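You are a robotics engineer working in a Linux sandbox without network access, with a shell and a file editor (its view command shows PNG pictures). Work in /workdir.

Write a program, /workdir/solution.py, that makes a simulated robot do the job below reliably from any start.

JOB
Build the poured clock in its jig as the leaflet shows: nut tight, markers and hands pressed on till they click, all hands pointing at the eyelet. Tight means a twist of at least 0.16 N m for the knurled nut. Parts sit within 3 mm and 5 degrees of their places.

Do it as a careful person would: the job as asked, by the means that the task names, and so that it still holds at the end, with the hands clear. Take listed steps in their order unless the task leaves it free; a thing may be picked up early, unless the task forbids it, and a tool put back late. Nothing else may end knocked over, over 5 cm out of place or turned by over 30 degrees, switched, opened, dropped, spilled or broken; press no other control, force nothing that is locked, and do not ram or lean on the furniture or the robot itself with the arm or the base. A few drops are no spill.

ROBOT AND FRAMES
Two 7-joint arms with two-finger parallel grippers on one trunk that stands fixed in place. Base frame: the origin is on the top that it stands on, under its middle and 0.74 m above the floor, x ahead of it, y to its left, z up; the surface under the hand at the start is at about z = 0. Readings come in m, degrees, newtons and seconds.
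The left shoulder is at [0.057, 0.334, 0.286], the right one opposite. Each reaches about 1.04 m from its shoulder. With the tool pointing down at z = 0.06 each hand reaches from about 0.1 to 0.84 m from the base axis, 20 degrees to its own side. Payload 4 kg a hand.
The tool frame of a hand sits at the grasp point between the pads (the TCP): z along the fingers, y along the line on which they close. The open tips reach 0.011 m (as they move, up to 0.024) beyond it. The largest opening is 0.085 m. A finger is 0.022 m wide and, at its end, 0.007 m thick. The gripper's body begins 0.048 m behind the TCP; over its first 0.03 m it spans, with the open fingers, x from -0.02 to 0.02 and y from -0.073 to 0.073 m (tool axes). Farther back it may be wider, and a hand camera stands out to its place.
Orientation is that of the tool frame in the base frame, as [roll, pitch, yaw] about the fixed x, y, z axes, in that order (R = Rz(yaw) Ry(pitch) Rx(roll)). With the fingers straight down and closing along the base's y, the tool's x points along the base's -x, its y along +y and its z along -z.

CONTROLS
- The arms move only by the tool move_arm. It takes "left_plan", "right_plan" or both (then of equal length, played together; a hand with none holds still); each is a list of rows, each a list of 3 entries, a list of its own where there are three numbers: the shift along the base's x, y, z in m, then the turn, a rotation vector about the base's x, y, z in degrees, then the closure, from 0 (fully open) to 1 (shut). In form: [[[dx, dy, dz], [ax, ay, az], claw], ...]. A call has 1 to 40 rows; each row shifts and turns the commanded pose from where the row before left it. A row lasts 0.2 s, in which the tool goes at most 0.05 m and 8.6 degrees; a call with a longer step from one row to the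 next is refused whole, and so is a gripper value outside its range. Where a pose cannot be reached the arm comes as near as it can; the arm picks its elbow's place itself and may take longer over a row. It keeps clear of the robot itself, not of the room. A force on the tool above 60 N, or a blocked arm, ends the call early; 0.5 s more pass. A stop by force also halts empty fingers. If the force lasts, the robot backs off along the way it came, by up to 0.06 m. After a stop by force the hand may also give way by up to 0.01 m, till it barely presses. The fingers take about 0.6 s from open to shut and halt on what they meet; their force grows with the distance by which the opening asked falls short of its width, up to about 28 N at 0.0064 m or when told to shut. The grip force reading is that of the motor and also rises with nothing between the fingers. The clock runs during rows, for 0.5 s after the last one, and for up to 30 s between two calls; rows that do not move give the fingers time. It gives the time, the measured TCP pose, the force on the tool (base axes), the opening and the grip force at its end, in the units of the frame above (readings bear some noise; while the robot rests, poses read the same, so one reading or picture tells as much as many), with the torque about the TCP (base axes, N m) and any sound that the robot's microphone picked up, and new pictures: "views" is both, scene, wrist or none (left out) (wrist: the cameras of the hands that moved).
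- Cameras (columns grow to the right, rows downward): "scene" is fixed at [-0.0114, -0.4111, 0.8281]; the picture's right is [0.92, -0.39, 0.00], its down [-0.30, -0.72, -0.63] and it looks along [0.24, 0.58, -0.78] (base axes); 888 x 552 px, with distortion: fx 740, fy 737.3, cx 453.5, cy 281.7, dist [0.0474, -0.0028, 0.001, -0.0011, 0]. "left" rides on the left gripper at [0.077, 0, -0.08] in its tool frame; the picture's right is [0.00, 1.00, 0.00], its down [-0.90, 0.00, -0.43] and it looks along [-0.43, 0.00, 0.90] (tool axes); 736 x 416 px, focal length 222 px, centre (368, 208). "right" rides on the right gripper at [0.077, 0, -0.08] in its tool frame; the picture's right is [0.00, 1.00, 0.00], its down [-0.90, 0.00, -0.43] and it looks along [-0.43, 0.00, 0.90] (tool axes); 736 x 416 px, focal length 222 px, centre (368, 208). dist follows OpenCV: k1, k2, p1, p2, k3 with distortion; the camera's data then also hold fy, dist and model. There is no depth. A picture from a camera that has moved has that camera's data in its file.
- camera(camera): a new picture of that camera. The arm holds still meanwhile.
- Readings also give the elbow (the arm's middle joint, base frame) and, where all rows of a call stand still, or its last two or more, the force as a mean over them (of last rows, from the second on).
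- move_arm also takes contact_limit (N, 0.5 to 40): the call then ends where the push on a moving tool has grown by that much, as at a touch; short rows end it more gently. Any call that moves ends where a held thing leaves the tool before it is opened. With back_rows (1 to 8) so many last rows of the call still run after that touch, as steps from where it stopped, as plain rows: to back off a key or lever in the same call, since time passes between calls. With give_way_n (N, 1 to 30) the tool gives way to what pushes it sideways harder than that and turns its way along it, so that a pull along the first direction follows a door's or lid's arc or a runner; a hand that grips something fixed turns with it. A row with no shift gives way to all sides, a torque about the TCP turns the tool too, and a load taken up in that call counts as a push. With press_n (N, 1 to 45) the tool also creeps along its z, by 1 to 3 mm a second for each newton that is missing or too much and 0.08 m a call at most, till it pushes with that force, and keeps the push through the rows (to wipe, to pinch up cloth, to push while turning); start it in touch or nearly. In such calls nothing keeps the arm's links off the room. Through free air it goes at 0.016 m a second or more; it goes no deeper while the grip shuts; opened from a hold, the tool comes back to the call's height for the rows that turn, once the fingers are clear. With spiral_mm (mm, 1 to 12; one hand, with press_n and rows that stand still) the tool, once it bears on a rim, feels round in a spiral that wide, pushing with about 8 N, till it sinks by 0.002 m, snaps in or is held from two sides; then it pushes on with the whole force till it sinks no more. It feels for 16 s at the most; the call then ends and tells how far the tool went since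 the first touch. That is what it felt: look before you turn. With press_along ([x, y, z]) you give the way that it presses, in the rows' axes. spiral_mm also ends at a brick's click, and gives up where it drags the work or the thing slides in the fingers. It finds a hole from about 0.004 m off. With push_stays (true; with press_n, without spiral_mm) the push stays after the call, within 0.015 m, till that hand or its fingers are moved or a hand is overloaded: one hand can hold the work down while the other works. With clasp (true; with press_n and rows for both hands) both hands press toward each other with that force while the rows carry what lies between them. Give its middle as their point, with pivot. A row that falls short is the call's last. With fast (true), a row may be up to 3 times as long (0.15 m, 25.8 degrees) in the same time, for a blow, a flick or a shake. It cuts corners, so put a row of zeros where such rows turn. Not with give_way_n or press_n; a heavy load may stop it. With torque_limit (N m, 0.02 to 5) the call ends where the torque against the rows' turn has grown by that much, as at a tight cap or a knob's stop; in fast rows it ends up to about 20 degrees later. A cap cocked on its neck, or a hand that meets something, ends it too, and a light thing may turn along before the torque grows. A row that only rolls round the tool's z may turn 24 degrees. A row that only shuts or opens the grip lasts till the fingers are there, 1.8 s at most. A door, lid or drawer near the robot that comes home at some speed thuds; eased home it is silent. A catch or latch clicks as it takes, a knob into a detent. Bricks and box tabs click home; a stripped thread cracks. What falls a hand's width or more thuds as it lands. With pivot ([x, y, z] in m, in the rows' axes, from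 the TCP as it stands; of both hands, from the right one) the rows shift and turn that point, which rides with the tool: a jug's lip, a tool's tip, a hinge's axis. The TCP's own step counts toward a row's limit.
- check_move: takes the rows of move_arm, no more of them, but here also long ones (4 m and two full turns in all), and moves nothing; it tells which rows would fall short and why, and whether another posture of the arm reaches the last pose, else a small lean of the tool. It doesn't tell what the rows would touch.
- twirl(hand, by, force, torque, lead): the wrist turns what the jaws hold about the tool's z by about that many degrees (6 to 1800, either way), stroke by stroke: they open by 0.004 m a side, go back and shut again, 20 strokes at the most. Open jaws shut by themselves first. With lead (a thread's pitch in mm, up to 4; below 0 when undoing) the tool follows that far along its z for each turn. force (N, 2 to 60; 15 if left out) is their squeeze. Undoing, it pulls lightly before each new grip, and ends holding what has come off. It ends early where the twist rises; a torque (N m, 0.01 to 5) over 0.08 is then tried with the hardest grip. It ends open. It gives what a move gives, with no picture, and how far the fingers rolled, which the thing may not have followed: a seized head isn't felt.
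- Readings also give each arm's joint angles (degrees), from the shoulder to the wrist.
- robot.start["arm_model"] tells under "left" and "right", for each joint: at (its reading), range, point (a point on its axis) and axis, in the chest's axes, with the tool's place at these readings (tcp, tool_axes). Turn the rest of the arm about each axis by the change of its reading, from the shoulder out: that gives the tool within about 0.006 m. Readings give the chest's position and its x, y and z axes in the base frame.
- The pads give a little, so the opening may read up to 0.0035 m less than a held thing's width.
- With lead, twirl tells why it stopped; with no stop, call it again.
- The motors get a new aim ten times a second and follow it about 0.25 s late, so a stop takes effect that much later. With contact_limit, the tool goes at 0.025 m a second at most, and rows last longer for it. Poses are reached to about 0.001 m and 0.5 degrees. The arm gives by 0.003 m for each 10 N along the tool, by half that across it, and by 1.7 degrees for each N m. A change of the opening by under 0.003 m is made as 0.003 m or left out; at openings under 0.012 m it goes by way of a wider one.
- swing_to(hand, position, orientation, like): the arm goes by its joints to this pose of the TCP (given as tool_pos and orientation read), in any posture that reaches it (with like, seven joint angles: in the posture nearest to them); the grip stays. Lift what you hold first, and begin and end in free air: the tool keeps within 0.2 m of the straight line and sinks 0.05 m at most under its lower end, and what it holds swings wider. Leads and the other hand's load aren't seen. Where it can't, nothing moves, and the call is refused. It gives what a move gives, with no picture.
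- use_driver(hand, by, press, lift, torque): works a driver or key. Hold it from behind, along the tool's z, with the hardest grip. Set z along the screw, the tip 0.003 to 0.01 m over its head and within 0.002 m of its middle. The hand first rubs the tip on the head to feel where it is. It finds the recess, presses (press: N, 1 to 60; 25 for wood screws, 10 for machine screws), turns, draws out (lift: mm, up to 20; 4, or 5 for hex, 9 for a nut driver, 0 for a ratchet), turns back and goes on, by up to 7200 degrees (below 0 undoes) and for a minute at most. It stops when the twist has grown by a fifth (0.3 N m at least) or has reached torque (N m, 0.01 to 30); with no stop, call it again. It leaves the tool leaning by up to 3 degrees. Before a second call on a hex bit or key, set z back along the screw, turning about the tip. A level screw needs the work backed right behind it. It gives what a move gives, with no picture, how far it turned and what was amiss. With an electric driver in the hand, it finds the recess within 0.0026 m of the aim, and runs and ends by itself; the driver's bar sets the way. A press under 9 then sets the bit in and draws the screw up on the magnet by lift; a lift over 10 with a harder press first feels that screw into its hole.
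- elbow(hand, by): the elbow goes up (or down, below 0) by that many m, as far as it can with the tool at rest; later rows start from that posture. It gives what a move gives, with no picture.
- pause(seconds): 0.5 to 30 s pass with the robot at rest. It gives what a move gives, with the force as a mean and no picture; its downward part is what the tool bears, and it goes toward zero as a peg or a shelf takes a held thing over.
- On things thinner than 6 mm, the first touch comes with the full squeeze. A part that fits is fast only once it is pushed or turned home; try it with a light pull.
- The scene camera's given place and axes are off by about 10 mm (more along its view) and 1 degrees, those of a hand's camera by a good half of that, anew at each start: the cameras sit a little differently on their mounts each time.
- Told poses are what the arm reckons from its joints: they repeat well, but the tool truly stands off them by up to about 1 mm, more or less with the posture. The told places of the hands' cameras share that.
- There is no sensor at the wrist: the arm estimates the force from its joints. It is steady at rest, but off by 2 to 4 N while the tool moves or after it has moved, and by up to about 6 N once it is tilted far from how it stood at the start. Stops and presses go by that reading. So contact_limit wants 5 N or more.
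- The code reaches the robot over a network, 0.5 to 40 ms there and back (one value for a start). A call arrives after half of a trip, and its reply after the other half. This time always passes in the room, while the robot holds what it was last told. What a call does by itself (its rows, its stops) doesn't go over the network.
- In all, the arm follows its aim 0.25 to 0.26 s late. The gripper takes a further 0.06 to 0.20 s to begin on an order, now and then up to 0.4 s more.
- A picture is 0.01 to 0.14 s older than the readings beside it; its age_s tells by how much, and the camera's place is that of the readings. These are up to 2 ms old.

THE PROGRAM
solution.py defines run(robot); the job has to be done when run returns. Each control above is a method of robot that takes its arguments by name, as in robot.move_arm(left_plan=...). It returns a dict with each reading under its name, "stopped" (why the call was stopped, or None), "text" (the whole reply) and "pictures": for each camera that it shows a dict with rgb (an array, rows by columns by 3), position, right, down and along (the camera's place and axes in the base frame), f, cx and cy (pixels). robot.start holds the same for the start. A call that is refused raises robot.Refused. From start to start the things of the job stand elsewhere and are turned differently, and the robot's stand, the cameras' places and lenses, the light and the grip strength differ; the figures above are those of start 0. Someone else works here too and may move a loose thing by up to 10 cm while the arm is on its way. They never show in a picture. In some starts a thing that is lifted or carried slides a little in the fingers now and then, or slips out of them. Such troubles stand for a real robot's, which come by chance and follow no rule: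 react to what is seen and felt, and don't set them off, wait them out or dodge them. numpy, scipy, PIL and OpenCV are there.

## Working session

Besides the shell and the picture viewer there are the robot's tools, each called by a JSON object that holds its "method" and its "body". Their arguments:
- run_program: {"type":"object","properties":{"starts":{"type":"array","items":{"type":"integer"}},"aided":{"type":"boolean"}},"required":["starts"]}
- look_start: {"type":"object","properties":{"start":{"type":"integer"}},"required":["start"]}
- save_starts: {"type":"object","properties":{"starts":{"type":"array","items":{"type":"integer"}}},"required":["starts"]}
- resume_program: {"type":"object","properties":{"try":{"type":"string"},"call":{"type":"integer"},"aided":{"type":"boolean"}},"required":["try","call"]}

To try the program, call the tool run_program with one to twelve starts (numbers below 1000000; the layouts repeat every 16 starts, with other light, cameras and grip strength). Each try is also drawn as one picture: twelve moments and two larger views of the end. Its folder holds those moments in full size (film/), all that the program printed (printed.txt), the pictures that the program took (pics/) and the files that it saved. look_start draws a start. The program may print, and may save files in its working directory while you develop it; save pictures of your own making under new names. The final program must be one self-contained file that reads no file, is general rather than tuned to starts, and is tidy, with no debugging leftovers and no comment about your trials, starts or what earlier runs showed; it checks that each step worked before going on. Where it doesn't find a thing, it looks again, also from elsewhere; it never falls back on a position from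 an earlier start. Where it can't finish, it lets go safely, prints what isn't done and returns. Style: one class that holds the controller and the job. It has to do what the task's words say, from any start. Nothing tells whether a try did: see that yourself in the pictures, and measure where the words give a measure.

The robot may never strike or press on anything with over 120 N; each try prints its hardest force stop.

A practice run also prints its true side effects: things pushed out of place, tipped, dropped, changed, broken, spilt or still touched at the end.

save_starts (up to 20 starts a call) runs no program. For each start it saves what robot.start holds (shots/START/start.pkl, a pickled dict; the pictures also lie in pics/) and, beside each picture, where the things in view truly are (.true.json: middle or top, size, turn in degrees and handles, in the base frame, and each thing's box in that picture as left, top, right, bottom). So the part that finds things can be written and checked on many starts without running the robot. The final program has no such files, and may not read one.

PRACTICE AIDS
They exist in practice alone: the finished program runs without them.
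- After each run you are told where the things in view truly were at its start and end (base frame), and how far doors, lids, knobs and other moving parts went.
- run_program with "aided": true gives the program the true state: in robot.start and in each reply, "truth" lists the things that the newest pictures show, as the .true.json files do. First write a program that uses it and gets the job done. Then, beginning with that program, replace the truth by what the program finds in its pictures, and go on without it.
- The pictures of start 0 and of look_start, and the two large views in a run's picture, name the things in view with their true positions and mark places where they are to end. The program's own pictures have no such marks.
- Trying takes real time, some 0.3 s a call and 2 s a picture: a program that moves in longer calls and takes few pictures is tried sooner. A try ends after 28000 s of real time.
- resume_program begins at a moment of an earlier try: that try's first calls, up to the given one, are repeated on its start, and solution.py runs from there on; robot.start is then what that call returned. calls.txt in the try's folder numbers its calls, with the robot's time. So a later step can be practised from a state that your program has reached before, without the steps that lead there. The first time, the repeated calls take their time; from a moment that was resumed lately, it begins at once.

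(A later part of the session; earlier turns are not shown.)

```bash
cd /workdir && cat src/a_head.py src/b_camera.py
```

```text
"""Builds the poured clock in its jig. Lengths are in mm and angles in degrees throughout."""
from contextlib import suppress
from functools import lru_cache
from types import SimpleNamespace

import cv2
import numpy as np
from scipy import ndimage
from scipy.optimize import least_squares
from scipy.spatial.transform import Rotation

HANDS = ("left", "right")
SIDE = {"left": 1, "right": -1}
OTHER = {"left": "right", "right": "left"}
UP = np.array([0.0, 0.0, 1.0])
FULL_OPENING = 85.0
CAMERA = np.array([77.0, 0.0, -80.0])
TRAVEL_Z = 135.0
BENCH_LOW, BENCH_HIGH, BENCH_CELL = np.array([-60.0, -620.0]), np.array([660.0, 560.0]), 2.0
CLUTTER_HEIGHT = 18.0
LEAFLET_SLOPE = 0.58
SURE, CERTAIN = 0.3, 0.4


# ---------------------------------------------------------------- geometry

def rot(axis, angle):
    cos, sin = np.cos(np.radians(angle)), np.sin(np.radians(angle))
    return np.array({"x": [[1, 0, 0], [0, cos, -sin], [0, sin, cos]], "y": [[cos, 0, sin], [0, 1, 0], [-sin, 0, cos]],
                     "z": [[cos, -sin, 0], [sin, cos, 0], [0, 0, 1]]}[axis])


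def frame(position, axes=np.eye(3)):
    pose = np.eye(4)
    pose[:3, :3], pose[:3, 3] = axes, position
    return pose


def shifted(pose, by):
    return frame(pose[:3, 3] + by, pose[:3, :3])


def at_height(pose, z):
    return shifted(pose, UP * (z - pose[2, 3]))


def turned(pose, angle):
    return frame(pose[:3, 3], rot("z", angle) @ pose[:3, :3])


def backed(pose, by):
    return shifted(pose, -by * pose[:3, 2])


def apply(pose, points):
    return np.asarray(points, float) @ pose[:3, :3].T + pose[:3, 3]


def unit(vectors):
    return vectors / (np.linalg.norm(vectors, axis=-1, keepdims=True) + 1e-12)


def wrap(angle, period=360.0):
    return (angle + period / 2) % period - period / 2


def bearing(vector):
    return np.degrees(np.arctan2(vector[1], vector[0]))


def toward(angle):
    return np.array([np.cos(np.radians(angle)), np.sin(np.radians(angle)), 0.0])


def apart(a, b):
    """Distance between two places, seen from above."""
    return float(np.hypot(a[0] - b[0], a[1] - b[1]))


def tool_axes(heading, lean=0.0):
    """Fingers down, the camera looking along the heading; a lean points the fingers that way too."""
    return rot("z", heading) @ rot("y", -lean) @ np.diag([-1.0, 1.0, -1.0])


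def fingertip(opening):
    """How far the tips reach beyond the TCP."""
    return 10.8 + 0.955 * (np.sqrt(57.12 ** 2 - (opening / 2 - 4.9) ** 2) - 43.0)


def grip_pose(point, heading, width, lean=0.0, inset=11.0):
    """The tool pose whose pads end level with the point; their far edge lies inset beyond it."""
    axes = tool_axes(heading, lean)
    return frame(point + inset * toward(heading) - axes @ [-11, 0, fingertip(width)], axes)


def arm_from(model, chest):
    """The arm as a shoulder, an elbow and a wrist, from the robot's own description."""
    points, axes = np.array(model["point"]) * 1000, np.array(model["axis"])

    def span(first, last, along):
        return abs((last - first) @ axes[along])

    chain, signs = np.eye(3), []
    for name, axis, angle in zip("zyzyzyz", axes, model["at"]):
        signs.append(np.sign(chain[:, "xyz".index(name)] @ axis))
        chain = chain @ rot(name, signs[-1] * angle)
    return SimpleNamespace(shoulder=chest + [*points[0, :2], points[1, 2]], upper=span(points[1], points[3], 2),
                           fore=span(points[3], points[5], 4),
                           hand=span(points[5], np.array(model["tcp"]) * 1000, 6), signs=np.array(signs),
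                           flange=chain.T @ np.array(model["tool_axes"]).T, limits=np.array(model["range"]))


def wrist_of(arm, pose):
    """Where the wrist lies from the shoulder."""
    return pose[:3, 3] - arm.hand * pose[:3, 2] - arm.shoulder


def within_reach(arm, pose, nearest=0.0):
    """The pose, shifted level till the wrist is neither nearer the shoulder than that nor stretched out."""
    wrist = wrist_of(arm, pose)
    radius = np.hypot(*wrist[:2])
    farthest = np.sqrt(max(0, (0.97 * (arm.upper + arm.fore)) ** 2 - wrist[2] ** 2))
    return shifted(pose, unit(wrist * [1, 1, 0]) * (min(max(radius, nearest), farthest) - radius))


def postures(arm, pose):
    """The joint angles that reach a pose, each with a cost that grows near limits and singularities."""
    reach = wrist_of(arm, pose)
    distance = np.linalg.norm(reach)
    bend = (distance ** 2 - arm.upper ** 2 - arm.fore ** 2) / (2 * arm.upper * arm.fore)
    if not np.cos(np.radians(arm.limits[3, 1] - 2)) < bend < np.cos(np.radians(26)):
        return []
    elbow = np.degrees(np.arccos(bend))
    opening = np.degrees(np.arctan2(arm.fore * np.sin(np.radians(elbow)), arm.upper + arm.fore * bend))
    upright = rot("z", bearing(reach)) @ rot("y", np.degrees(np.arccos(reach[2] / distance)) - opening)
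    swivels = np.repeat([0, 25, -25, 50, -50], 2)
    upper = Rotation.from_rotvec(np.outer(swivels, unit(reach)), degrees=True).as_matrix() @ upright
    wrist = (upper @ rot("y", elbow)).transpose(0, 2, 1) @ pose[:3, :3] @ arm.flange.T
    first, second = (np.degrees([np.arctan2(m[:, 1, 2], m[:, 0, 2]), np.arccos(np.clip(m[:, 2, 2], -1, 1)),
                                 np.arctan2(m[:, 2, 1], -m[:, 2, 0])]).T for m in (upper, wrist))
    second[1::2] = second[1::2] * [1, -1, 1] + [180, 0, 180]
    joints = wrap(arm.signs * np.c_[first, np.full(len(first), elbow), second])
    margins = np.minimum(joints - arm.limits[:, 0], arm.limits[:, 1] - joints)
    costs = (2 * (np.maximum(0, 1 - margins / [40, 20, 40, 8, 50, 20, 70]) ** 2).sum(1) + (swivels / 60) ** 2
             + 2 * np.maximum(0, 1 - abs(joints[:, 5]) / 30) + (joints[:, 4] / 150) ** 2 + max(0, 45 - elbow) / 8)
    return [(costs[i], joints[i]) for i in np.argsort(costs) if margins[i].min() > 2]


def heading_of(pose):
    return bearing(pose[:3, 1]) - 90


def blend(start, goal, share):
    turn = Rotation.from_matrix(goal[:3, :3] @ start[:3, :3].T).as_rotvec()
    return frame(start[:3, 3] + share * (goal[:3, 3] - start[:3, 3]),
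                 Rotation.from_rotvec(share * turn).as_matrix() @ start[:3, :3])


def between(start, goal, step, spin=None, least=1):
    """Evenly spaced poses after start up to goal; spin says how far to turn about the vertical."""
    if spin is None:
        spin = wrap(heading_of(goal) - heading_of(start))
    unspun = turned(goal, -spin)
    tilt = np.degrees(Rotation.from_matrix(unspun[:3, :3] @ start[:3, :3].T).magnitude())
    distance = np.linalg.norm(goal[:3, 3] - start[:3, 3])
    count = int(np.ceil(max(least, distance / step - 1e-6, np.hypot(spin, tilt) / 8 - 1e-6)))
    return [turned(blend(start, unspun, n / count), spin * n / count) for n in range(1, count + 1)]


# ---------------------------------------------------------------- pictures

def gripper_boxes(opening):
    """The gripper as convex blocks, each given by its corners in the tool frame."""
    tip, gap = fingertip(opening), opening / 2
    blocks = [[(x, y, z) for x in (-20, 20) for y, z in ((-73, -48), (73, -48), (-45, -110), (45, -110))]]
    for side in (-1, 1):
        blocks.append([(x, side * y, z) for x in (-11, 11)
                       for y, z in ((gap, tip), (gap + 7, tip), (gap, tip - 38), (gap + 15, tip - 38))])
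        blocks.append([(x, side * y, z) for x in (-19, 19)
                       for y, z in ((gap, tip - 38), (gap + 24, tip - 38), (8, -48), (73, -48))])
    return np.array(blocks, float)


def view_from(picture, camera, tool, opening):
    """A picture with its camera as the robot tells it, and the pose and opening of the hand that took it."""
    axes = Rotation.from_matrix(np.array([picture[key] for key in ("right", "down", "along")]).T).as_matrix()
    told = frame(np.array(picture["position"]) * 1000, axes)
    view = SimpleNamespace(raw=np.ascontiguousarray(picture["rgb"]), told=told, tool=tool, opening=opening,
                           f=picture["f"], centre=np.array([picture["cx"], picture["cy"]]) - 0.5)
    return corrected(view, camera)


def corrected(view, camera):
    """Applies what is known of the camera: its mount, its arm's offset and its colour cast."""
    view.pose = view.told @ camera.mount
    hidden = np.zeros(view.raw.shape[:2], np.uint8)
    for block in gripper_boxes(view.opening):
        corners = project(view, apply(view.tool, np.maximum(block, [-99, -99, -85])))
        cv2.fillConvexPoly(hidden, cv2.convexHull(np.clip(corners, -3000, 3000).astype(np.int32)), 1)
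    view.clear = 1 - cv2.dilate(hidden, np.ones((5, 5)), borderValue=1).astype(np.float32)
    view.pose = shifted(view.pose, -camera.offset)
    view.rgb = (view.raw * (128 / camera.grey)).astype(np.float32)
    view.maps = {}
    return view


def project(view, points):
    local = (np.asarray(points, float) - view.pose[:3, 3]) @ view.pose[:3, :3]
    return local[..., :2] / np.maximum(local[..., 2:], 1.0) * view.f + view.centre


def sample(image, pixels, method=cv2.INTER_LINEAR):
    """The image at any array of pixel places; zero outside it."""
    flat = np.clip(pixels, -10, 10000).astype(np.float32).reshape(-1, 2)
    padded = np.concatenate([flat, np.zeros((512 - len(flat) % 512, 2), np.float32)]).reshape(-1, 512, 2)
    values = cv2.remap(image, padded, None, method).reshape(-1, *image.shape[2:])[:len(flat)]
    return values.reshape(pixels.shape[:-1] + image.shape[2:])


def match_features(views):
    """For each spot seen in two views: the views' numbers and the rays to it in the cameras' axes."""
    sift, matcher = cv2.SIFT_create(contrastThreshold=0.015, enable_precise_upscale=True), cv2.BFMatcher()
    features = []
    for view in views:
        points, looks = sift.detectAndCompute(view.raw.mean(2).astype(np.uint8), view.clear.astype(np.uint8))
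        small = [i for i, point in enumerate(points) if point.size < 10]
        flat = (np.array([points[i].pt for i in small]) - view.centre) / view.f
        features.append((unit(np.c_[flat, np.ones(len(flat))]), looks[small]))
    pairs = np.array([(i, j, *features[i][0][best.queryIdx], *features[j][0][best.trainIdx])
                      for i in range(len(views)) for j in range(i)
                      if np.linalg.norm(views[i].told[:3, 3] - views[j].told[:3, 3]) > 40
                      for best, second in matcher.knnMatch(features[i][1], features[j][1], k=2)
                      if best.distance < 0.75 * second.distance])
    pairs = pairs[np.linalg.norm(pairs[:, 2:5] - pairs[:, 5:], axis=1) > 0.03]
    return pairs[:, :2].astype(int), pairs[:, 2:].reshape(-1, 2, 3)


def nudge(x):
    """The small motion that three shifts and a rotation vector stand for."""
    return frame(x[:3], Rotation.from_rotvec(x[3:6], degrees=True).as_matrix())


def measure_camera(views):
    """The mount and colour cast of a hand's camera, from spots that its views have in common."""
    numbers, rays = match_features(views)
    told = np.array([view.told for view in views])

    def lines(x):
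        poses = (told @ nudge(x))[numbers]
        return poses[..., :3, 3], np.einsum("npij,npj->npi", poses[..., :3, :3], rays)

    def misses(x):
        origins, ways = lines(x)
        normals = np.cross((origins[:, 1] - origins[:, 0])[:, None], ways)
        return views[0].f * (normals[:, 0] * ways[:, 1]).sum(1) / np.linalg.norm(normals, axis=(1, 2))

    x, spread = np.zeros(6), np.array([12, 12, 16, 0.8, 0.8, 0.8])
    for scale in (6, 3, 1.5, 0.6):
        x = least_squares(lambda x: np.r_[np.arctan(misses(x) / scale), x / spread], x, x_scale=spread, max_nfev=30).x
    origins, ways = lines(x)
    good = (abs(misses(x)) < 0.7) & ((ways[:, 0] * ways[:, 1]).sum(1) < 0.97)
    across = np.eye(3) - ways[good, :, :, None] * ways[good, :, None, :]
    spots = np.linalg.solve(across.sum(1), np.einsum("npij,npj->ni", across, origins[good])[..., None])[..., 0]
    pixels = np.concatenate([view.raw[view.clear > 0][::9] for view in views]).astype(float)
    plain = np.ptp(pixels, axis=1) < 0.22 * pixels.max(1)
    return SimpleNamespace(mount=nudge(x), offset=np.zeros(3), grey=np.median(pixels[plain], 0), spots=spots)


def edge_field(image, blur=0.8):
    """Edge direction at twice its angle, with a length from 0 to 1 that tells how clear the edge is."""
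    smooth = cv2.GaussianBlur(image, (0, 0), blur)
    dx, dy = (cv2.Sobel(smooth, cv2.CV_32F, a, 1 - a, scale=0.125) for a in (1, 0))
    xx, yy, xy = (cv2.transform(product, np.ones((1, 3))) for product in (dx * dx, dy * dy, dx * dy))
    return np.dstack([xx - yy, 2 * xy]) / (xx + yy + 80 / blur)[..., None]


def ramp(values, low, high):
    return np.clip((values - low) / (high - low), 0, 1)


def worth_of_pixels(view):
    """Falls with the distance to the bench and the slant of the sight line; zero on the gripper."""
    rows, columns = np.indices(view.clear.shape)
    rays = np.dstack([columns - view.centre[0], rows - view.centre[1], np.full(rows.shape, view.f)])
    steep = np.maximum(0, -unit(rays) @ view.pose[2, :3])
    return view.clear * (200 / view.pose[2, 3] * steep ** 2) ** 2


def tint_map(view, name):
    """How well each pixel fits the named tint, from 0 to 1."""
    red, green, blue = cv2.split(cv2.GaussianBlur(view.rgb, (0, 0), 0.7) + 1)
    light = (red + green + blue) / 3
    typical = np.median(light[view.clear > 0])
    if name == "black":
        return ramp(np.maximum(red, green) / typical, 0.8, 0.6) * ramp(blue / red, 0.6, 0.8)
    if name == "brass":
        return ramp(blue / green, 0.7, 0.55) * ramp(green / red, 0.6, 0.72) * ramp(green / red, 1.12, 1.04)
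    if name == "red":
        return ramp(green / red, 0.56, 0.42) * ramp(blue / green, 0.65, 0.85)
    if name == "wood":
        return ramp(blue / red, 0.8, 0.65) * ramp(green / red, 0.5, 0.6) * ramp(green / red, 0.98, 0.9)
    plain = ramp(np.ptp([red, green, blue], axis=0) / light, 0.26, 0.12)
    if name == "plain":
        return plain
    contrast = light / (2.0 * cv2.medianBlur(np.clip(light / 2, 0, 255).astype(np.uint8), 45) + 1)
    if name == "white":
        return plain * ramp(contrast, 1.05, 1.3)
    return plain * ramp(contrast, 1.22, 1.12) * ramp(light / typical, 0.4, 0.55)


def layer(view, name):
    """The view's edges, the worth of its pixels or one of its tints, worked out once."""
    if name not in view.maps:
        image = edge_field(view.rgb) if name == "edges" else worth_of_pixels(view) if name == "worth" \
            else tint_map(view, name)
        view.maps[name] = image.astype(np.float32)
    return view.maps[name]
```

```bash
cd /workdir && cat src/c_shapes.py src/d_find.py
```

```text
# ---------------------------------------------------------------- the kit's parts as shapes

def circle(radius, at=(0, 0), count=None):
    angles = np.linspace(0, 2 * np.pi, count or int(np.clip(radius * 3, 12, 90)), endpoint=False)
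    return np.c_[np.cos(angles), np.sin(angles)] * radius + at


def square(half):
    return np.array([(half, half), (-half, half), (-half, -half), (half, -half)], float)


def raised(points, z):
    return np.c_[points, np.full(len(points), z)]


def contour(corners, z, spacing=None):
    """Points, tangents and lengths round a level loop: at its corners, or spaced along its sides."""
    corners = raised(corners, z)
    sides = np.roll(corners, -1, 0) - corners
    if spacing is None:
        return np.c_[corners, unit(sides + np.roll(sides, 1, 0)), np.linalg.norm(sides, axis=1)]
    return np.vstack([stroke(corner, corner + side, spacing) for corner, side in zip(corners, sides)])


def stroke(start, end, spacing):
    length = np.linalg.norm(end - start)
    count = int(np.ceil(length / spacing))
    along = (np.arange(count)[:, None] + 0.5) / count
    return np.c_[start + along * (end - start), np.tile([*(end - start) / length, length / count], (count, 1))]


def solid(corners, low, high, spacing=None):
    """An upright convex body; without a spacing it is round, and its sides show only as an outline."""
    corners = np.array(corners, float)
    normals = raised(unit((np.roll(corners, -1, 0) - corners)[:, ::-1] * [1, -1]), 0)
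    planes = np.vstack([np.c_[normals, (normals[:, :2] * corners).sum(1)], [0, 0, 1, high], [0, 0, -1, -low]])
    rims = [contour(corners, z, spacing) for z in ((low, high) if high - low > 2 else (high,))]
    return SimpleNamespace(corners=corners, low=low, high=high, planes=planes, rims=np.vstack(rims))


def outline(part, eye):
    """The edges of a part that show from the eye, all in the part's own frame."""
    edges = part.lines + [body.rims for body in part.solids]
    for body in part.solids:
        facing = body.planes[:-2, :3] @ eye > body.planes[:-2, 3]
        if body.high - body.low > 4:
            edges += [stroke(np.r_[corner, body.low + 0.5], np.r_[corner, body.high - 0.5], 2)
                      for corner in body.corners[facing != np.roll(facing, 1)]]
    edges = np.vstack(edges)
    for body in part.solids:
        outside = edges[:, :3] @ body.planes[:, :3].T - body.planes[:, 3] + 0.05
        rate = (eye - edges[:, :3]) @ body.planes[:, :3].T + 1e-9
        enter = np.where(rate < 0, -outside / rate, 0).max(1)
        leave = np.where(rate > 0, -outside / rate, 1).min(1)
        edges = edges[np.maximum(enter, 0) > leave]
    return edges


def cue(tint, height, radius, rings=()):
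    """What gives a part away from afar: a patch of a tint, or circles, at a height over its foot."""
    return SimpleNamespace(tint=tint, height=height, radius=radius, rings=rings)


def kit_part(name, solids, lines=(), tint=None, paint=(), middle=0.0, repeat=0, **facts):
    """A part: its bodies and lines, points that show its tint, and the turn after which it looks the same."""
    return SimpleNamespace(name=name, solids=solids, lines=list(lines), tint=tint, paint=np.array(paint, float),
                           middle=middle * UP, repeat=repeat, **facts)


def washer(name, radius, thickness, tint, seat, tips, thread=0.0):
    return kit_part(name, [solid(circle(radius), 0, thickness)], [contour(circle(BORE), thickness)], tint,
                    raised(circle((radius + BORE) / 2, count=8), thickness), kind="washer", top=thickness,
                    cue=cue(tint, thickness, radius, (radius, BORE)), width=2 * radius, rests=(16.0,), seat=seat,
                    landing=seat + thread, tips=tips)


def marker(name, radius, peg, tint, paint):
    return kit_part(name, [solid(circle(radius), 5, 15), solid(circle(peg), 0, 5)], [], tint, paint, 10.0,
                    kind="marker", top=15.0, cue=cue(tint, 11, radius), width=2 * radius, peg=2 * peg,
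                    rests=(0.0, TRAY_TOP - 5), seat=48.0, tips=7.5)


def clock_hand(name, hub, bore, top, blade, length, tint, seat):
    taper = length - 2.5 * blade
    shape = [(hub - 1, -blade), (taper, -blade), (length, -0.5), (length, 0.5), (taper, blade), (hub - 1, blade)]
    paint = [(x, 0, top - 1) for x in (-0.7 * hub, 0.7 * hub, 0.4 * length, 0.7 * length)]
    return kit_part(name, [solid(circle(hub), 0, top), solid(shape, 3.5, 5, 2.5)],
                    [contour(circle(bore), top)] if bore else [], tint, paint, repeat=360, kind="hand", top=top,
                    cue=cue(tint, top, hub, (hub, bore) if bore else (hub,)), width=2 * hub, rests=(14.0,), seat=seat,
                    tips=0.5)


def jig_wall(start, span):
    arc = np.array([toward(angle)[:2] for angle in np.arange(start, start + span + 1, 15)])
    return np.vstack([81 * arc, 68 * arc[::-1]])


BORE = 5.15
EYELET = 50.0
JIG_BASE = 10.0
TRAY_TOP = 14.0
POCKET_FLOOR = 28.0
HOURS = [74 * toward(-30 * hour) for hour in range(12)]

JIG = kit_part("jig", [], [contour(jig_wall(start, 150), 46, 7) for start in (-75, 105)]
               + [contour(square(half), 34, 5) for half in (28.7, 34)],
               repeat=180, kind="jig", top=46.0, cue=cue(None, 46, 81, (68, 81)), rests=(0.0,))
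JIG_BULK = kit_part("jig", [solid(square(82), 0, JIG_BASE), solid(square(34), 10, 34), solid(circle(3, (EYELET, 0)), 10, 58)]
                    + [solid(jig_wall(start, 15), 10, 46) for start in [*range(-75, 75, 15), *range(105, 255, 15)]])
ROBOT_BULK = kit_part("robot", [solid(circle(50, (57, 334 * side)), 0, 300) for side in (-1, 1)]
                      + [solid(circle(50), 0, 100), solid(circle(25), 0, 400), solid(square(1) * (72, 27), 0, 110)])
MOVEMENT = kit_part("movement", [solid(square(27.5), 0, 16, 3), solid(circle(5), 16, 36.5),
                                 solid(circle(3.5), 36.5, 44), solid(circle(2), 44, 55)], [], "black",
                    raised(square(18), 16), repeat=90, kind="movement", top=16.0, cue=cue("brass", 27, 6), width=56.0,
                    rests=(0.0,), seat=POCKET_FLOOR, landing=POCKET_FLOOR, tips=8.0)
FACE = kit_part("face", [solid(circle(90), 0, 6)],
                [contour(circle(5.1), 6), contour(circle(3.5, (EYELET, 0)), 6), contour(circle(6.2, (EYELET, 0)), 6)]
                + [contour(circle(3.8 if hour % 3 else 4.8, place[:2]), 6) for hour, place in enumerate(HOURS)],
                repeat=360, kind="face", top=6.0, cue=cue(None, 6, 90, (90,)), width=180.0, rests=(45.0,), seat=47.0)
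RUBBER = washer("rubber washer", 13.6, 3.0, "black", 44.0, -1.5)
STEEL = washer("steel washer", 11.8, 1.6, "plain", 53.0, -3.0)
NUT = washer("nut", 11.2, 8.0, "brass", 54.6, 1.2, 5.4)
LARGE = marker("large marker", 7.7, 3.3, "brass", raised(circle(6, count=8), 7))
SMALL = marker("small marker", 6.0, 2.5, "white", np.outer((6, 10, 14), UP))
HOUR_HAND = clock_hand("hour hand", 8.1, 3.5, 5.8, 4.6, 50.0, "black", 65.0)
MINUTE_HAND = clock_hand("minute hand", 7.1, 2.1, 5.8, 3.5, 66.0, "white", 71.0)
SECOND_HAND = clock_hand("second hand", 5.1, 0, 7.8, 1.2, 72.0, "red", 77.0)


def resting_poses(part, levels, place):
    """How a part may rest with its middle over a place: upright on each level, a marker also toppled."""
    turns = np.arange(0, part.repeat, 3 if part is FACE else 6) if part.repeat else [0]
    poses = [frame(UP * level, rot("z", turn)) for level in levels for turn in turns]
    for level in (level for level in levels if part.kind == "marker" and level not in part.rests[1:]):
        poses.append(frame(UP * (level + 15), rot("y", 180)))
        poses += [frame(UP * (level + height), rot("z", turn) @ rot("y", tilt)) @ frame(-part.middle)
                  for tilt, height in ((90, part.width / 2), (45, (part.width / 2 + 5) * 0.707))
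                  for turn in range(0, 360, 20)]
    return [shifted(pose, place * [1, 1, 0]) for pose in poses]


# ---------------------------------------------------------------- finding parts in pictures

def grid_over(low, high, cell):
    xs, ys = (np.arange(a, b, cell) for a, b in zip(low, high))
    return np.stack(np.meshgrid(xs, ys, [0.0], indexing="ij"), -1)[:, :, 0]


def laid_flat(view, image, grid):
    """What an image of the view shows at the points of a level grid."""
    steps = np.array([grid[0, 1] - grid[0, 0], grid[1, 0] - grid[0, 0], grid[0, 0] - view.pose[:3, 3]])
    lens = np.array([[view.f, 0, view.centre[0]], [0, view.f, view.centre[1]], [0, 0, 1]])
    return cv2.warpPerspective(image, lens @ (steps @ view.pose[:3, :3]).T, grid.shape[1::-1],
                               flags=cv2.WARP_INVERSE_MAP | cv2.INTER_LINEAR)


def from_above(views, grid, read):
    """The mean over the views of what they show on a level grid; near views count most."""
    total, weights = 0, np.float32(1e-3)
    for view in views:
        weight = cv2.erode(laid_flat(view, layer(view, "worth"), grid), np.ones((3, 3)))[..., None]
        total = total + np.atleast_3d(read(view)) * weight
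        weights = weights + weight
    return total / weights


def likely_places(views, part, level, low, high, count):
    """Where the views agree on the part's cue, the likeliest place first."""
    cue = part.cue
    cell = 3.0 if cue.radius > 40 else 1.5
    grid = grid_over(low, high, cell) + UP * (level + cue.height)
    across = grid_over(*np.outer([-1, 1], [1, 1]) * (np.ceil(cue.radius * 1.8 / cell) + [[0], [0.5]]) * cell, cell)
    radius, angle = np.linalg.norm(across, axis=2), np.arctan2(across[..., 0], across[..., 1])

    def match(image, kernel, scale):
        return cv2.filter2D(image, -1, kernel / scale.sum(), borderType=cv2.BORDER_CONSTANT)

    score = 1.0
    if cue.tint:
        tint = from_above(views, grid, lambda view: laid_flat(view, layer(view, cue.tint), grid))[..., 0]
        inner, outer = radius < cue.radius * 0.9, abs(radius / cue.radius - 1.55) < 0.25
        score = match(tint, inner, inner) - (0 if cue.rings else 0.8 * match(tint, outer, outer))
    if cue.rings:
        field = from_above(views, grid, lambda view: edge_field(laid_flat(view, view.rgb, grid), 0.6))
        band = sum(np.exp(-((radius - ring) / cell) ** 2) for ring in cue.rings)
        score = score * np.maximum(0, sum(match(field[..., i], band * wave(2 * angle), band)
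                                          for i, wave in enumerate((np.cos, np.sin))))
    peaks = np.argwhere((score == ndimage.maximum_filter(score, int(2 * cue.radius / cell) | 1)) & (score > 0.06))
    peaks = sorted(map(tuple, peaks), key=lambda peak: -score[peak])[:count]
    return [(score[peak], grid[peak] * [1, 1, 0]) for peak in peaks]


def best_views(views, place, count):
    """The views that show a place best, from sides that differ."""
    worth = np.array([sample(layer(view, "worth"), project(view, place + raised(square(8), 0))).min() for view in views])
    sides = unit(np.array([view.pose[:3, 3] for view in views]) - place)
    worth[worth < 0.15 * worth.max()] = 0
    chosen = []
    while len(chosen) < count and worth.any():
        chosen.append(views[worth.argmax()])
        worth *= np.minimum(1, np.linalg.norm(sides - sides[worth.argmax()], axis=1) / 0.8)
    return chosen


def projected_edges(view, part, pose):
    """A part's visible edge points, and their pixel places, normals and lengths in the view."""
    edges = outline(part, apply(np.linalg.inv(pose), view.pose[:3, 3]))
    pixels = project(view, apply(pose, edges[:, :3]))
    along = project(view, apply(pose, edges[:, :3] + 0.1 * edges[:, 3:6])) - pixels
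    seen = sample(view.clear, pixels) > 0.9
    lengths = np.linalg.norm(along, axis=1) * 10 * edges[:, 6]
    return edges[seen, :3], pixels[seen], unit(along[seen, ::-1] * [1, -1]), lengths[seen]


def best_shift(views, part, pose, shifts, doubts=0.0):
    """Tries a pose at each shift: edges found count for it, edges missing against it."""
    total = np.zeros(len(shifts)) - doubts
    for view in views:
        points, _, normals, lengths = projected_edges(view, part, pose)
        field = sample(layer(view, "edges"), project(view, apply(pose, points) + shifts[:, None]))
        doubled = np.c_[normals[:, 0] ** 2 - normals[:, 1] ** 2, 2 * normals.prod(1)]
        total += ((field * doubled).sum(2) - 0.3) @ lengths
    return total.max(), shifted(pose, shifts[total.argmax()])


def nearest_edges(view, pixels, normals, reach):
    """How far along its normal each pixel's edge lies, and how sure that edge is."""
    steps = np.arange(-reach - 1, reach + 1.01, 0.25)
    line = pixels[:, None] + normals[:, None] * steps[:, None]
    profile = sum(sample(view.rgb, line + side * normals[:, None, ::-1] * [1, -1], cv2.INTER_CUBIC)
                  for side in (-0.7, 0, 0.7)) / 3
    slope, steps = np.linalg.norm(profile[:, 4:] - profile[:, :-4], axis=2), steps[3:-3]
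    before, here, after = slope[:, :-2], slope[:, 1:-1], slope[:, 2:]
    worth = (here >= after) * (here > before) * np.sqrt(here) * np.exp(-(steps / reach) ** 2)
    best = np.arange(len(pixels)), worth.argmax(1)
    bend = np.minimum(before[best] - 2 * here[best] + after[best], -1e-6)
    offsets = steps[best[1]] + np.clip(0.125 * (before[best] - after[best]) / bend, -0.25, 0.25)
    return offsets, ramp(here[best], 4, 18) * (worth.max(1) > 0)


def refine(views, part, pose, loose=(3, 3, 0.01, 0.01, 0.01, 5), axes=np.eye(3), wide=()):
    """Draws a pose onto the edges in the views; loose says how far it may be off along and about the axes."""
    start, total = pose, np.zeros(6)
    pivot = frame(apply(pose, part.middle), axes)
    for reach in (*wide, 2.5, 1.5, 1, 1):
        rows = []
        for view in views:
            points, pixels, normals, lengths = projected_edges(view, part, pose)
            points = apply(pose, points)
            lever = np.radians(points - apply(pose, part.middle))
            motions = [*axes.T, *(np.cross(axis, lever) for axis in axes.T)]
            rates = [((project(view, points + 0.01 * motion) - pixels) * normals).sum(1) * 100 for motion in motions]
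            rows.append(np.column_stack([*nearest_edges(view, pixels, normals, reach), lengths, *rates]))
        rows = np.vstack(rows)
        offsets, sure, lengths, rates = rows[:, 0], rows[:, 1], rows[:, 2], rows[:, 3:]
        prior, change = 1 / np.square(loose), np.zeros(6)
        for _ in range(8):
            weights = sure / (1 + ((offsets - rates @ change) / (0.35 * reach)) ** 2) ** 2
            change = np.linalg.solve((rates.T * weights) @ rates + np.diag(prior),
                                     (rates.T * weights) @ offsets - prior * total)
        total += change
        pose = pivot @ nudge(total) @ np.linalg.inv(pivot) @ start
    hits = sure * np.exp(-((offsets - rates @ change) / 0.7) ** 2)
    tint = share_of(views, part.tint, apply(pose, part.paint)) if part.tint else 1.0
    return SimpleNamespace(part=part, pose=pose, views=views, gain=(hits - 0.35) @ lengths / len(views),
                           quality=hits @ lengths / (lengths.sum() + 1) * ramp(tint, 0.1, 0.45))


def place_of(thing):
    return apply(thing.pose, thing.part.middle)


def share_of(views, tint, points):
    """How much of the points shows a tint, from 0 to 1."""
    seen, tints = (np.array([sample(image(view), project(view, points)) for view in views])
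                   for image in (lambda view: view.clear, lambda view: layer(view, tint)))
    return float((tints * seen).sum() / (seen.sum() + 0.01))


def identify(views, part, poses, span=3.75, **freedom):
    """The pose, among those given and their level shifts, that best explains the views."""
    shifts = grid_over([-span] * 2, [span + 0.1] * 2, 1.25).reshape(-1, 3)
    stances = {}
    for pose in poses:
        stances.setdefault(tuple(pose[2, 2:].round(1)), []).append(best_shift(views, part, pose, shifts))
    likely = [pose for tried in stances.values() for _, pose in sorted(tried, key=lambda item: -item[0])[:3]]
    return max((refine(views, part, pose, **freedom) for pose in likely), key=lambda found: found.gain)


def search(views, part, levels, low, high, known, count, **freedom):
    """The best sightings of a part within the bounds, on the bench or on top of the known things."""
    floors = heights_of(known)
    claimed = ndimage.maximum_filter(floors, 5)

    def may_rest(level, place):
        if look_up(floors, place) > 0:
            return abs(look_up(floors, place) - level) < 1
        return look_up(claimed, place) < level + 1 and (level in part.rests or level <= TRAY_TOP)

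    places = [(score, place, level) for level in levels
              for score, place in likely_places(views, part, level, low, high, count + 30) if may_rest(level, place)]
    sightings, tried = [], []
    for score, place, level in sorted(places, key=lambda item: -item[0]):
        near = best_views(views, place + UP * (level + part.top), 4 if part.kind == "marker" else 3)
        if near and len(tried) < count + 3 * len(levels) and all(apart(place, other) > 10 for other in tried):
            tried.append(place)
            alike = [other for other in levels if abs(other - level) < 20 and may_rest(other, place)]
            found = identify(near, part, resting_poses(part, alike, place), **freedom)
            if part.kind == "marker" and not look_up(floors, place):
                on_table = place_of(found)[2] < 12
                ground = raised(circle(part.width / 2 + 9, place[:2]), 0 if on_table else TRAY_TOP)
                found.quality *= ramp(share_of(near, "table" if on_table else "wood", ground), 0.2, 0.75)
            sightings.append((found.quality * (1 + score), found))
    return [found for _, found in sorted(sightings, key=lambda item: -item[0]) if found.quality > SURE][:count]


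# ---------------------------------------------------------------- free room

def footprints(views):
    """Where something stands on the bench: no two views see the bare table through a spot just above it."""
    grid = grid_over(BENCH_LOW, BENCH_HIGH, BENCH_CELL) + 9 * UP
    through = sum(laid_flat(view, layer(view, "table") * (layer(view, "worth") > 0.03), grid) for view in views)
    gaps, _ = ndimage.label(~ndimage.binary_closing(through < 1.3, iterations=2))
    return ndimage.binary_opening((gaps == 0) | (np.bincount(gaps.ravel())[gaps] < 300), iterations=2)


def heights_of(things):
    """A map of the bench that tells how high these things stand."""
    heights = np.zeros(np.ceil((BENCH_HIGH - BENCH_LOW) / BENCH_CELL).astype(int), np.float32)
    bodies = [apply(thing.pose, np.vstack([raised(body.corners, body.low), raised(body.corners, body.high)]))
              for thing in things for body in thing.part.solids]
    for corners in sorted(bodies, key=lambda corners: corners[:, 2].max()):
        cells = np.round((corners[:, :2] - BENCH_LOW) / BENCH_CELL).astype(np.int32)
        cv2.fillConvexPoly(heights, cv2.convexHull(cells[:, ::-1].copy()), corners[:, 2].max())
    return heights


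def look_up(chart, points):
    cells = np.round((points[..., :2] - BENCH_LOW) / BENCH_CELL).astype(int)
    return chart[tuple(np.moveaxis(np.clip(cells, 0, np.array(chart.shape[:2]) - 1), -1, 0))]


def with_margins(heights):
    return np.dstack([cv2.dilate(heights, cv2.getStructuringElement(cv2.MORPH_ELLIPSE, (size, size)))
                      for size in (1, 3, 5, 9)])


@lru_cache
def hand_points(opening):
    """Points all over the fingers, the gripper, its camera and the wrist, in the tool frame."""
    points = [block[0] + x * (block[4] - block[0]) + np.array([1 - y, y, 0, 0]) @ (block[:4] - block[0]) * (1 - z)
              + np.array([0, 0, 1 - y, y]) @ (block[:4] - block[0]) * z
              for block in gripper_boxes(opening) for x in np.linspace(0, 1, 5) for y in (0, 0.5, 1)
              for z in (0, 0.15, 0.4, 1)]
    return np.vstack([points, raised(square(20) + CAMERA[:2], CAMERA[2] + 15)]
                     + [raised(circle(50, count=12), z) for z in (-110, -170, -230)])


def blocks_sight(room, pose, place):
    """Whether something tall stands between a hand's camera and a place."""
    line = place + np.outer(np.linspace(0.3, 1, 20), apply(pose, CAMERA) - place)
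    return bool((look_up(room, line)[:, 3] > np.maximum(line[:, 2], 60)).any())


def crowding(room, pose, opening):
    """A cost for how near a hand comes to what stands round it; room holds the heights with their margins."""
    points = apply(pose, hand_points(round(opening)))
    inside = look_up(room, points) > points[:, 2:]
    return float(np.sqrt(inside.sum(0)) @ [3, 0.8, 0.25, 0.08])
```

```bash
cd /workdir && cat src/e_grasps.py && sed -n 1,330p src/f_robot.py
```

```text
# ---------------------------------------------------------------- ways to take hold

def grips_for(thing, rack_heading):
    """Each way to take a thing: its use (mount it, pass it on, or only move it), a cost, a pose and a width."""
    part, pose = thing.part, thing.pose
    if part.kind == "marker":
        return standing_marker_grips(thing) if abs(pose[2, 2]) > 0.9 else toppled_marker_grips(thing)
    racked = abs(pose[2, 3] - part.rests[0]) < 1.5
    if part.repeat:
        headings = bearing(pose[:3, 0]) + np.arange(0, 360, min(part.repeat, 180))
    else:
        headings = rack_heading + np.arange(0, 360, 180 if racked else 20)
    point = apply(pose, UP * (part.tips if racked else max(part.tips, 0.3)))
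    return [("mount", 0, grip_pose(point, heading, part.width), part.width) for heading in headings]


def standing_marker_grips(thing):
    part, upright = thing.part, thing.pose[2, 2] > 0
    use, height, width = ("mount", part.tips, part.width) if upright else ("pass", 5.2, part.peg)
    point, low = apply(thing.pose, UP * height), place_of(thing) - UP * (4 if upright else 2.5)
    grips = []
    for heading in range(0, 360, 15):
        grips += [(use, abs(inset - 11) / 10, grip_pose(point, heading, width, 0, inset), width) for inset in (11, 5, 17)]
        grips += [("move", 4 - lean / 30, grip_pose(low, heading, part.width, lean, inset), part.width)
                  for lean, inset in ((-20, 7), (-35, 3))]
    return grips


def toppled_marker_grips(thing):
    """A toppled marker lies on its head's side, or is propped on its peg. It is taken by peg, sides or ends."""
    part, along, middle = thing.part, bearing(thing.pose[:3, 2]), place_of(thing)
    propped, stances = thing.pose[2, 2] > 0.3, ((0, 11), (0, 4), (0, 18), (-25, 4))
    grips = [("mount", 1, thing.pose @ grip_pose(UP * part.tips, 0, part.width, 0, 6), part.width)] if propped else []
    for roll in (0, -8, 8):
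        rolled = frame(middle, rot("z", along) @ rot("x", roll) @ rot("z", -along)) @ frame(-middle)
        low, cost = (2.3 if roll else 4) * UP, abs(roll) / 8
        ways = [(middle, along + turn, part.width) for turn in (0, 180)]
        if not propped:
            grips.append(("pass", cost, rolled @ grip_pose(apply(thing.pose, UP * 4.2) - low, along, part.peg, 0, 0), part.peg))
            ways += [(apply(thing.pose, UP * part.top / 2), along + turn, part.top) for turn in (90, 270)]
        grips += [("move", 4 + cost - lean / 30 + abs(inset - 11) / 20,
                   rolled @ grip_pose(point - low, heading, width, lean, inset), width)
                  for point, heading, width in ways for lean, inset in stances]
    return grips


def cradle(angle, flips, squeeze):
    """Both hands' poses in the face's frame, their open fingers' edges against its rim from either side."""
    reach = 11 + np.sqrt((FACE.width / 2) ** 2 - (CRADLE_OPENING / 2) ** 2) - squeeze
    return {hand: grip_pose(SIDE[hand] * reach * toward(angle) - 8 * UP, angle + flip, CRADLE_OPENING)
            for hand, flip in zip(HANDS, flips)}


def on_the_table(thing):
    """The thing's pose with its middle over the origin and its lowest point on the table."""
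    lowest = min(apply(thing.pose, body.rims[:, :3])[:, 2].min() for body in thing.part.solids)
    return shifted(thing.pose, -np.r_[place_of(thing)[:2], lowest])


# ---------------------------------------------------------------- the robot and its job

CRADLE_OPENING = 50.0
TRIES = 8
STROKE = 150.0
NUT_TORQUE = 0.2  # N m
STIFFNESS = 2.1  # of an arm along its tool, in N per mm
PARKING = {"left": (330, 480, 260), "right": (380, -480, 260)}
SURVEY = {  # the camera's place, then the tool's heading and lean
    "left": [(330, 340, 250, 45, 0), (330, 90, 250, 15, 0), (300, -50, 220, 90, 20), (300, 130, 250, 100, -20),
             (260, 0, 250, 170, 0), (400, 130, 220, 180, -15), (330, 230, 250, 180, 15), (300, 60, 230, 235, 0),
             (350, 340, 250, 250, 0)],
    "right": [(330, -270, 250, -40, 0), (330, -20, 250, -15, 0), (300, -50, 220, -90, 20), (320, -320, 250, -100, 0),
              (330, -400, 250, -180, 0), (400, -130, 220, -180, -15), (240, -190, 260, -170, 15),
              (240, 40, 250, -180, 0), (300, -100, 240, -235, -20), (320, -370, 250, -250, 0)]}
KIT = [(FACE, 1), (MOVEMENT, 1), (NUT, 1), (RUBBER, 1), (STEEL, 1), (HOUR_HAND, 1), (MINUTE_HAND, 1), (SECOND_HAND, 1),
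       (LARGE, 4), (SMALL, 8)]


class ClockBuilder:
    """Finds the kit with the hands' cameras and builds the clock. A mishap raises RuntimeError and is tried again."""

    def __init__(self, robot):
        self.robot = robot
        self.state = robot.start
        self.mishaps = (RuntimeError, ValueError, robot.Refused)
        chest = np.array(robot.start["chest position"]) * 1000
        self.arms = {hand: arm_from(robot.start["arm_model"][hand], chest) for hand in HANDS}
        self.cameras = {hand: SimpleNamespace(mount=np.eye(4), offset=np.zeros(3), grey=np.full(3, 128.0))
                        for hand in HANDS}
        self.aim = {hand: self.pose(hand) for hand in HANDS}
        self.opening = {hand: FULL_OPENING for hand in HANDS}
        self.load = {hand: None for hand in HANDS}
        self.clicked = False
        self.loose, self.built, self.lost, self.failed = [], [], [], []
        self.jig = self.anchor = self.clock = self.clutter = self.leaflet = self.rack_heading = None

    # ------------------------------------------------------------ moving

    def pose(self, hand):
        """The measured tool pose, in the frame that both arms share."""
        position = np.array(self.state[hand + "_tool_pos"]) * 1000 - self.cameras[hand].offset
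        return frame(position, Rotation.from_euler("xyz", self.state[hand + "_orientation"], degrees=True).as_matrix())

    def width(self, hand):
        return self.state[hand + "_grip_width"] * 1000

    def plans(self, paths):
        return {hand + "_plan": [[((b[:3, 3] - a[:3, 3]) / 1000).tolist(),
                                  Rotation.from_matrix(b[:3, :3] @ a[:3, :3].T).as_rotvec(degrees=True).tolist(),
                                  1 - self.opening[hand] / FULL_OPENING]
                                 for a, b in zip([self.aim[hand]] + poses, poses)] for hand, poses in paths.items()}

    def follow(self, paths, **options):
        """Takes the hands through their poses, a row each; tells whether they got to the end."""
        for first in range(0, max(map(len, paths.values())), 40):
            pieces = {hand: poses[first:first + 40] for hand, poses in paths.items()}
            self.state = self.robot.move_arm(**self.plans(pieces), **options)
            self.clicked |= any(line.startswith("heard") and "snap" in line for line in self.state["text"].split("\n"))
            for hand, piece in pieces.items():
                self.aim[hand] = self.pose(hand) if self.state["stopped"] or "press_n" in options else piece[-1]
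            if self.state["stopped"]:
                return False
        return True

    def move(self, hand, goal, step=20.0, **options):
        return self.follow({hand: between(self.aim[hand], goal, step)}, **options)

    def set_grip(self, hand, opening):
        self.opening[hand] = opening
        self.follow({hand: [self.aim[hand]]})

    def reachable(self, paths):
        sparse = {hand: poses[::-int(np.ceil(len(poses) / 40))][::-1] for hand, poses in paths.items()}
        return "fall short" not in self.robot.check_move(**self.plans(sparse))["text"]

    def spins(self, hand, goal):
        """Both ways to turn to the goal's heading, first the one that leaves the wrist most room."""
        arm, start = self.arms[hand], self.aim[hand]
        first, last = (bearing(wrist_of(arm, pose)) for pose in (start, goal))
        short = wrap(heading_of(goal) - heading_of(start))
        roll = self.state[hand + "_joint angles"][6] * arm.signs[6] + wrap(last - first)
        return sorted((short, short - np.copysign(360, short)), key=lambda spin: abs(roll - spin) + 0.3 * abs(spin))

    def route(self, hand, goal, spin):
        """Up, across and down to the goal, keeping the wrist out of the dead zone round the shoulder."""
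        arm, start = self.arms[hand], self.aim[hand]
        if apart(start[:3, 3], goal[:3, 3]) < 12 and abs(spin) < 20:
            return between(start, goal, 30, spin) + [goal]
        first, last = (within_reach(arm, at_height(pose, max(pose[2, 3], TRAVEL_Z))) for pose in (start, goal))
        nearest = min(np.hypot(*wrist_of(arm, pose)[:2]) for pose in (first, last))
        path = between(start, first, 40, least=0)
        for pose in between(first, last, 36, spin):
            path += between((path or [start])[-1], within_reach(arm, pose, nearest), 48, least=0)
        return path + between(last, goal, 30, least=0) + [goal]

    def travel(self, hand, goal, beyond=None):
        """Goes to a pose in free air if a way there, and on to the pose beyond, is in reach."""
        for spin in self.spins(hand, goal):
            path = self.route(hand, goal, spin)
            if self.reachable({hand: path + ([] if beyond is None else between(goal, beyond, 30))}):
                self.arrive(hand, self.follow({hand: path}))
                return True
        return False

    def swing(self, hand, goal):
        """Goes to a pose by the joints, for when the present posture has no way there."""
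        start, high = (within_reach(self.arms[hand], at_height(pose, max(pose[2, 3], 220)), 300)
                       for pose in (self.aim[hand], goal))
        self.move(hand, start, 40)
        for _, joints in postures(self.arms[hand], high)[:3]:
            try:
                self.state = self.robot.swing_to(
                    hand=hand, position=((high[:3, 3] + self.cameras[hand].offset) / 1000).tolist(), like=joints.tolist(),
                    orientation=Rotation.from_matrix(high[:3, :3]).as_euler("xyz", degrees=True).tolist())
            except self.robot.Refused:
                continue
            self.aim[hand] = self.pose(hand)
            return True
        return False

    def arrive(self, hand, undisturbed):
        """After a move in free air: trims the aim toward where the tool is, and checks the hand's load."""
        gap = self.pose(hand)[:3, 3] - self.aim[hand][:3, 3]
        self.aim[hand] = self.pose(hand) if np.linalg.norm(gap) > 3 else blend(self.aim[hand], self.pose(hand), 0.4)
        if self.load[hand] and not self.holds(hand):
            raise RuntimeError(f"the {self.load[hand].part.name} left the fingers")
        if not undisturbed:
            raise RuntimeError(f"the {hand} arm was stopped on its way")

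    def holds(self, hand):
        return abs(self.width(hand) - self.load[hand].width) < 3.5

    def option(self, hand, pose, lift, opening, room=None, cost=0.0, **facts):
        """A pose to work at, the pose to come from, and a cost for posture, crowding and the way there."""
        hover = backed(pose, lift)
        found = postures(self.arms[hand], pose)
        cost += found[0][0] if found else np.inf
        if found and room is not None:
            cost += crowding(room, pose, opening)
        cost += abs(wrap(heading_of(pose) - heading_of(self.aim[hand]))) / 300 + self.parked(hand)
        return SimpleNamespace(hand=hand, pose=pose, hover=hover, opening=opening, cost=cost, **facts)

    def go_over_best(self, options, alone=True):
        """Brings a hand over the cheapest option that it can work, and returns that option."""
        options = sorted((option for option in options if option.cost < np.inf), key=lambda option: option.cost)
        options = [option for option in options[:10] if option.cost < options[0].cost + 6]
        options = sorted(options, key=lambda option: option.hand != options[0].hand)
        for by_joints in (False, True):
            for option in options[:3] if by_joints else options:
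                if alone:
                    self.park(OTHER[option.hand])
                if not self.load[option.hand]:
                    self.opening[option.hand] = option.opening
                if (not by_joints or self.swing(option.hand, option.hover)) \
                        and self.travel(option.hand, option.hover, option.pose):
                    return option
        raise RuntimeError("a place is out of reach")

    def parked(self, hand):
        return apart(self.aim[hand][:3, 3], PARKING[hand]) < 20

    def park(self, hand):
        if not self.parked(hand):
            self.go_over_best([self.option(hand, frame(PARKING[hand], tool_axes(heading)), 0, FULL_OPENING)
                               for heading in range(0, 360, 30)], alone=False)

    def feel_down(self, hand, goal, limit=6.0):
        """Goes on along the tool to just past the goal, or till it meets that force; tells how far short it ends."""
        self.move(hand, backed(goal, -limit / 3), 2.5, contact_limit=limit)
        return float((goal[:3, 3] - self.pose(hand)[:3, 3]) @ goal[:3, 2])

    def back_off(self, hand, by=60.0):
        start = self.aim[hand]
        path = between(start, backed(start, 10), 5) + between(backed(start, 10), backed(start, by), 25)
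        self.arrive(hand, self.follow({hand: path}))

    # ------------------------------------------------------------ looking

    def look(self, hand):
        picture = self.robot.camera(camera=hand)["pictures"][hand]
        camera = self.cameras[hand]
        return view_from(picture, camera, shifted(self.pose(hand), camera.offset), self.width(hand))

    def survey(self, hand):
        """Pictures of the hand's side of the bench from all round."""
        self.park(OTHER[hand])
        self.opening[hand] = FULL_OPENING
        views = []
        for *place, heading, lean in SURVEY[hand]:
            pose = frame(place, tool_axes(heading, lean)) @ frame(-CAMERA)
            if self.travel(hand, pose) or (self.swing(hand, pose) and self.travel(hand, pose)):
                views.append(self.look(hand))
        return views

    def look_round(self, place, hands=HANDS, height=140.0):
        """Pictures of a place from up to four sides, by the hand that has it easiest."""
        room = self.room() if self.jig else None

        def options(hand, heading):
            poses = [(backed(frame(place * [1, 1, 0], tool_axes(heading + turn, lean)), height), abs(turn) / 50 - lean / 15)
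                     for turn in (0, -20, 20) for lean in (0, -18, -35)]
            return [self.option(hand, pose, 0, FULL_OPENING, room, cost) for pose, cost in poses
                    if room is None or not blocks_sight(room, pose, place)]

        sides = {hand: [options(hand, bearing(self.arms[hand].shoulder - place) + turn) for turn in (-120, -40, 40, 120)]
                 for hand in hands}
        hand = min(hands, key=lambda hand: sum(min([8] + [option.cost for option in side]) for side in sides[hand]))
        roll = self.state[hand + "_joint angles"][6] * self.arms[hand].signs[6]
        views = []
        for side in sides[hand][::1 if roll > 0 else -1]:
            with suppress(RuntimeError):
                self.go_over_best(side)
                views.append(self.look(hand))
        return views

    def calibrate(self, hand, views):
        """Measures a hand's camera from its views, keeping what is known of the arm's offset."""
        offset = self.cameras[hand].offset
        self.cameras[hand] = measure_camera(views)
        self.cameras[hand].offset = offset
        for view in views:
            corrected(view, self.cameras[hand])

    def gauge_height(self, hand, jig, view):
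        """Feels for the floor of the jig's pocket, which tells the fingers' height better than pictures do."""
        floor = apply(jig, UP * POCKET_FLOOR)
        goal = self.go_over_best([self.option(hand, grip_pose(floor, heading, 0), 60, 0)
                                  for heading in bearing(jig[:3, 0]) + np.arange(0, 360, 90)]).pose
        self.move(hand, backed(goal, 8))
        error, camera = self.feel_down(hand, backed(goal, -4)) - 4, self.cameras[hand]
        if abs(error) < 5:
            camera.offset += error * UP
            camera.mount = shifted(camera.mount, -error * view.tool[:3, 2] @ view.told[:3, :3])
            self.aim[hand] = self.pose(hand)
        self.back_off(hand)

    def take_bearings(self):
        """Measures both cameras, ties both arms to the jig and finds the kit."""
        views, jig = [], None
        for hand in ("right", "left"):
            seen = self.survey(hand)
            if jig is None:
                self.calibrate(hand, seen)
                sightings = search(seen, JIG, [0], BENCH_LOW, BENCH_HIGH, [], 1)
                if not sightings:
                    raise RuntimeError("the jig was not found")
                jig = sightings[0]
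            close = self.look_round(place_of(jig), [hand], 150)
            self.calibrate(hand, seen + close)
            found = identify(close, JIG, [jig.pose, shifted(jig.pose, 2 * UP)], loose=(3, 3, 3, 0.01, 0.01, 5))
            if hand == "right":
                ways = [at_height(turned(found.pose, turn), 0) for turn in (0, 180)]
                jig.pose = max(ways, key=lambda pose: share_of(close, "plain", apply(pose, [[EYELET, 0, 56]])))
            offset = place_of(found) - place_of(jig)
            self.cameras[hand].offset += offset
            self.aim[hand] = shifted(self.aim[hand], -offset)
            self.gauge_height(hand, jig.pose, close[0])
            views += [corrected(view, self.cameras[hand]) for view in seen + close]
        self.jig, self.anchor, self.clock = jig, jig, jig.pose
        self.built = [SimpleNamespace(part=JIG_BULK, pose=jig.pose), SimpleNamespace(part=ROBOT_BULK, pose=np.eye(4))]
        spots = np.vstack([camera.spots for camera in self.cameras.values()])
        tall = spots[(spots[:, 2] > 60) & (spots[:, 0] > place_of(jig)[0] + 100)]
        self.leaflet = np.median(tall[:, 0] - LEAFLET_SLOPE * tall[:, 2]) if len(tall) else BENCH_HIGH[0]
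        self.take_stock(views)

    def take_stock(self, views):
        """Finds the loose parts, and maps what else stands on the bench."""
        self.loose = []
        for part, count in KIT:
            self.loose += search(views, part, part.rests, BENCH_LOW, (self.leaflet - 10, BENCH_HIGH[1]),
                                 self.built + self.loose, count)
        self.clutter = footprints(views) & (ndimage.maximum_filter(heights_of(
            [thing for thing in self.loose if thing.part.kind in ("marker", "movement")]), 3) == 0)
        racked = [place_of(thing) for thing in self.loose if thing.part.kind == "washer"]
        self.rack_heading = bearing(racked[0] - racked[1]) + 90 if len(racked) > 1 else 0.0

    def room(self, thing=None, ahead=False):
        """How high things stand round a loose thing; ahead counts the face as already in the jig."""
        others = [other for other in self.loose + self.built if other is not thing]
        if ahead:
            others.append(SimpleNamespace(part=FACE, pose=at_height(self.clock, FACE.seat)))
        heights = heights_of(others)
        if thing is None or on_the_table(thing)[2, 3] > thing.pose[2, 3] - 4:
            heights = np.maximum(heights, CLUTTER_HEIGHT * self.clutter)
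        ahead_of_leaflet = BENCH_LOW[0] + BENCH_CELL * np.arange(len(heights)) - self.leaflet + 15
        return with_margins(np.maximum(heights, ahead_of_leaflet[:, None] / LEAFLET_SLOPE).astype(np.float32))

    def seek(self, part, near=None):
        """Looks for a part that is not where it was: round its last place, then over the whole bench."""
        known = self.loose + self.built
        levels = {0.0, *part.rests}
        if part.width < 30:
            levels |= {JIG_BASE, TRAY_TOP, *(thing.pose[2, 3] + FACE.top for thing in known if thing.part is FACE)}
        high = np.array([self.leaflet - 10, BENCH_HIGH[1]])

        def close_look(place):
            found = search(self.look_round(place), part, sorted(levels), np.maximum(place[:2] - 130, BENCH_LOW),
                           np.minimum(place[:2] + 130, high), known, 1)
            return [thing for thing in found if thing.quality > CERTAIN]

        found = [] if near is None else close_look(near)
        if not found:
            hints = search(self.survey("left") + self.survey("right"), part, sorted(levels), BENCH_LOW, high, known, 3)
            found = next(filter(None, (close_look(place_of(hint)) for hint in hints)), hints[:1])
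        if not found:
            raise RuntimeError(f"a {part.name} was not found")
        self.loose += found
        return found[0]

    def forget(self, thing):
        self.loose = [other for other in self.loose if other is not thing]

    def confirm(self, thing, view):
        """The thing as a close view shows it, or None if it is not there as believed."""
        seen = identify([view], thing.part, [thing.pose], 7.5)
        if seen.quality < SURE or apart(place_of(seen), place_of(thing)) > 4:
            return None
        if thing.part.kind == "marker":
            views = [view] + thing.views[:2]
            rival = identify(views, thing.part, resting_poses(thing.part, thing.part.rests, place_of(seen)))
            differs = rival.pose[:3, 2] @ seen.pose[:3, 2] < 0.8 or abs(rival.pose[2, 3] - seen.pose[2, 3]) > 4
            if differs and rival.gain > refine(views, thing.part, seen.pose).gain + 3:
                return None
        return seen

    def load_seen(self, hand, view):
        """The held part as the hand's camera shows it; it takes clear edges to believe that it slid far."""
```

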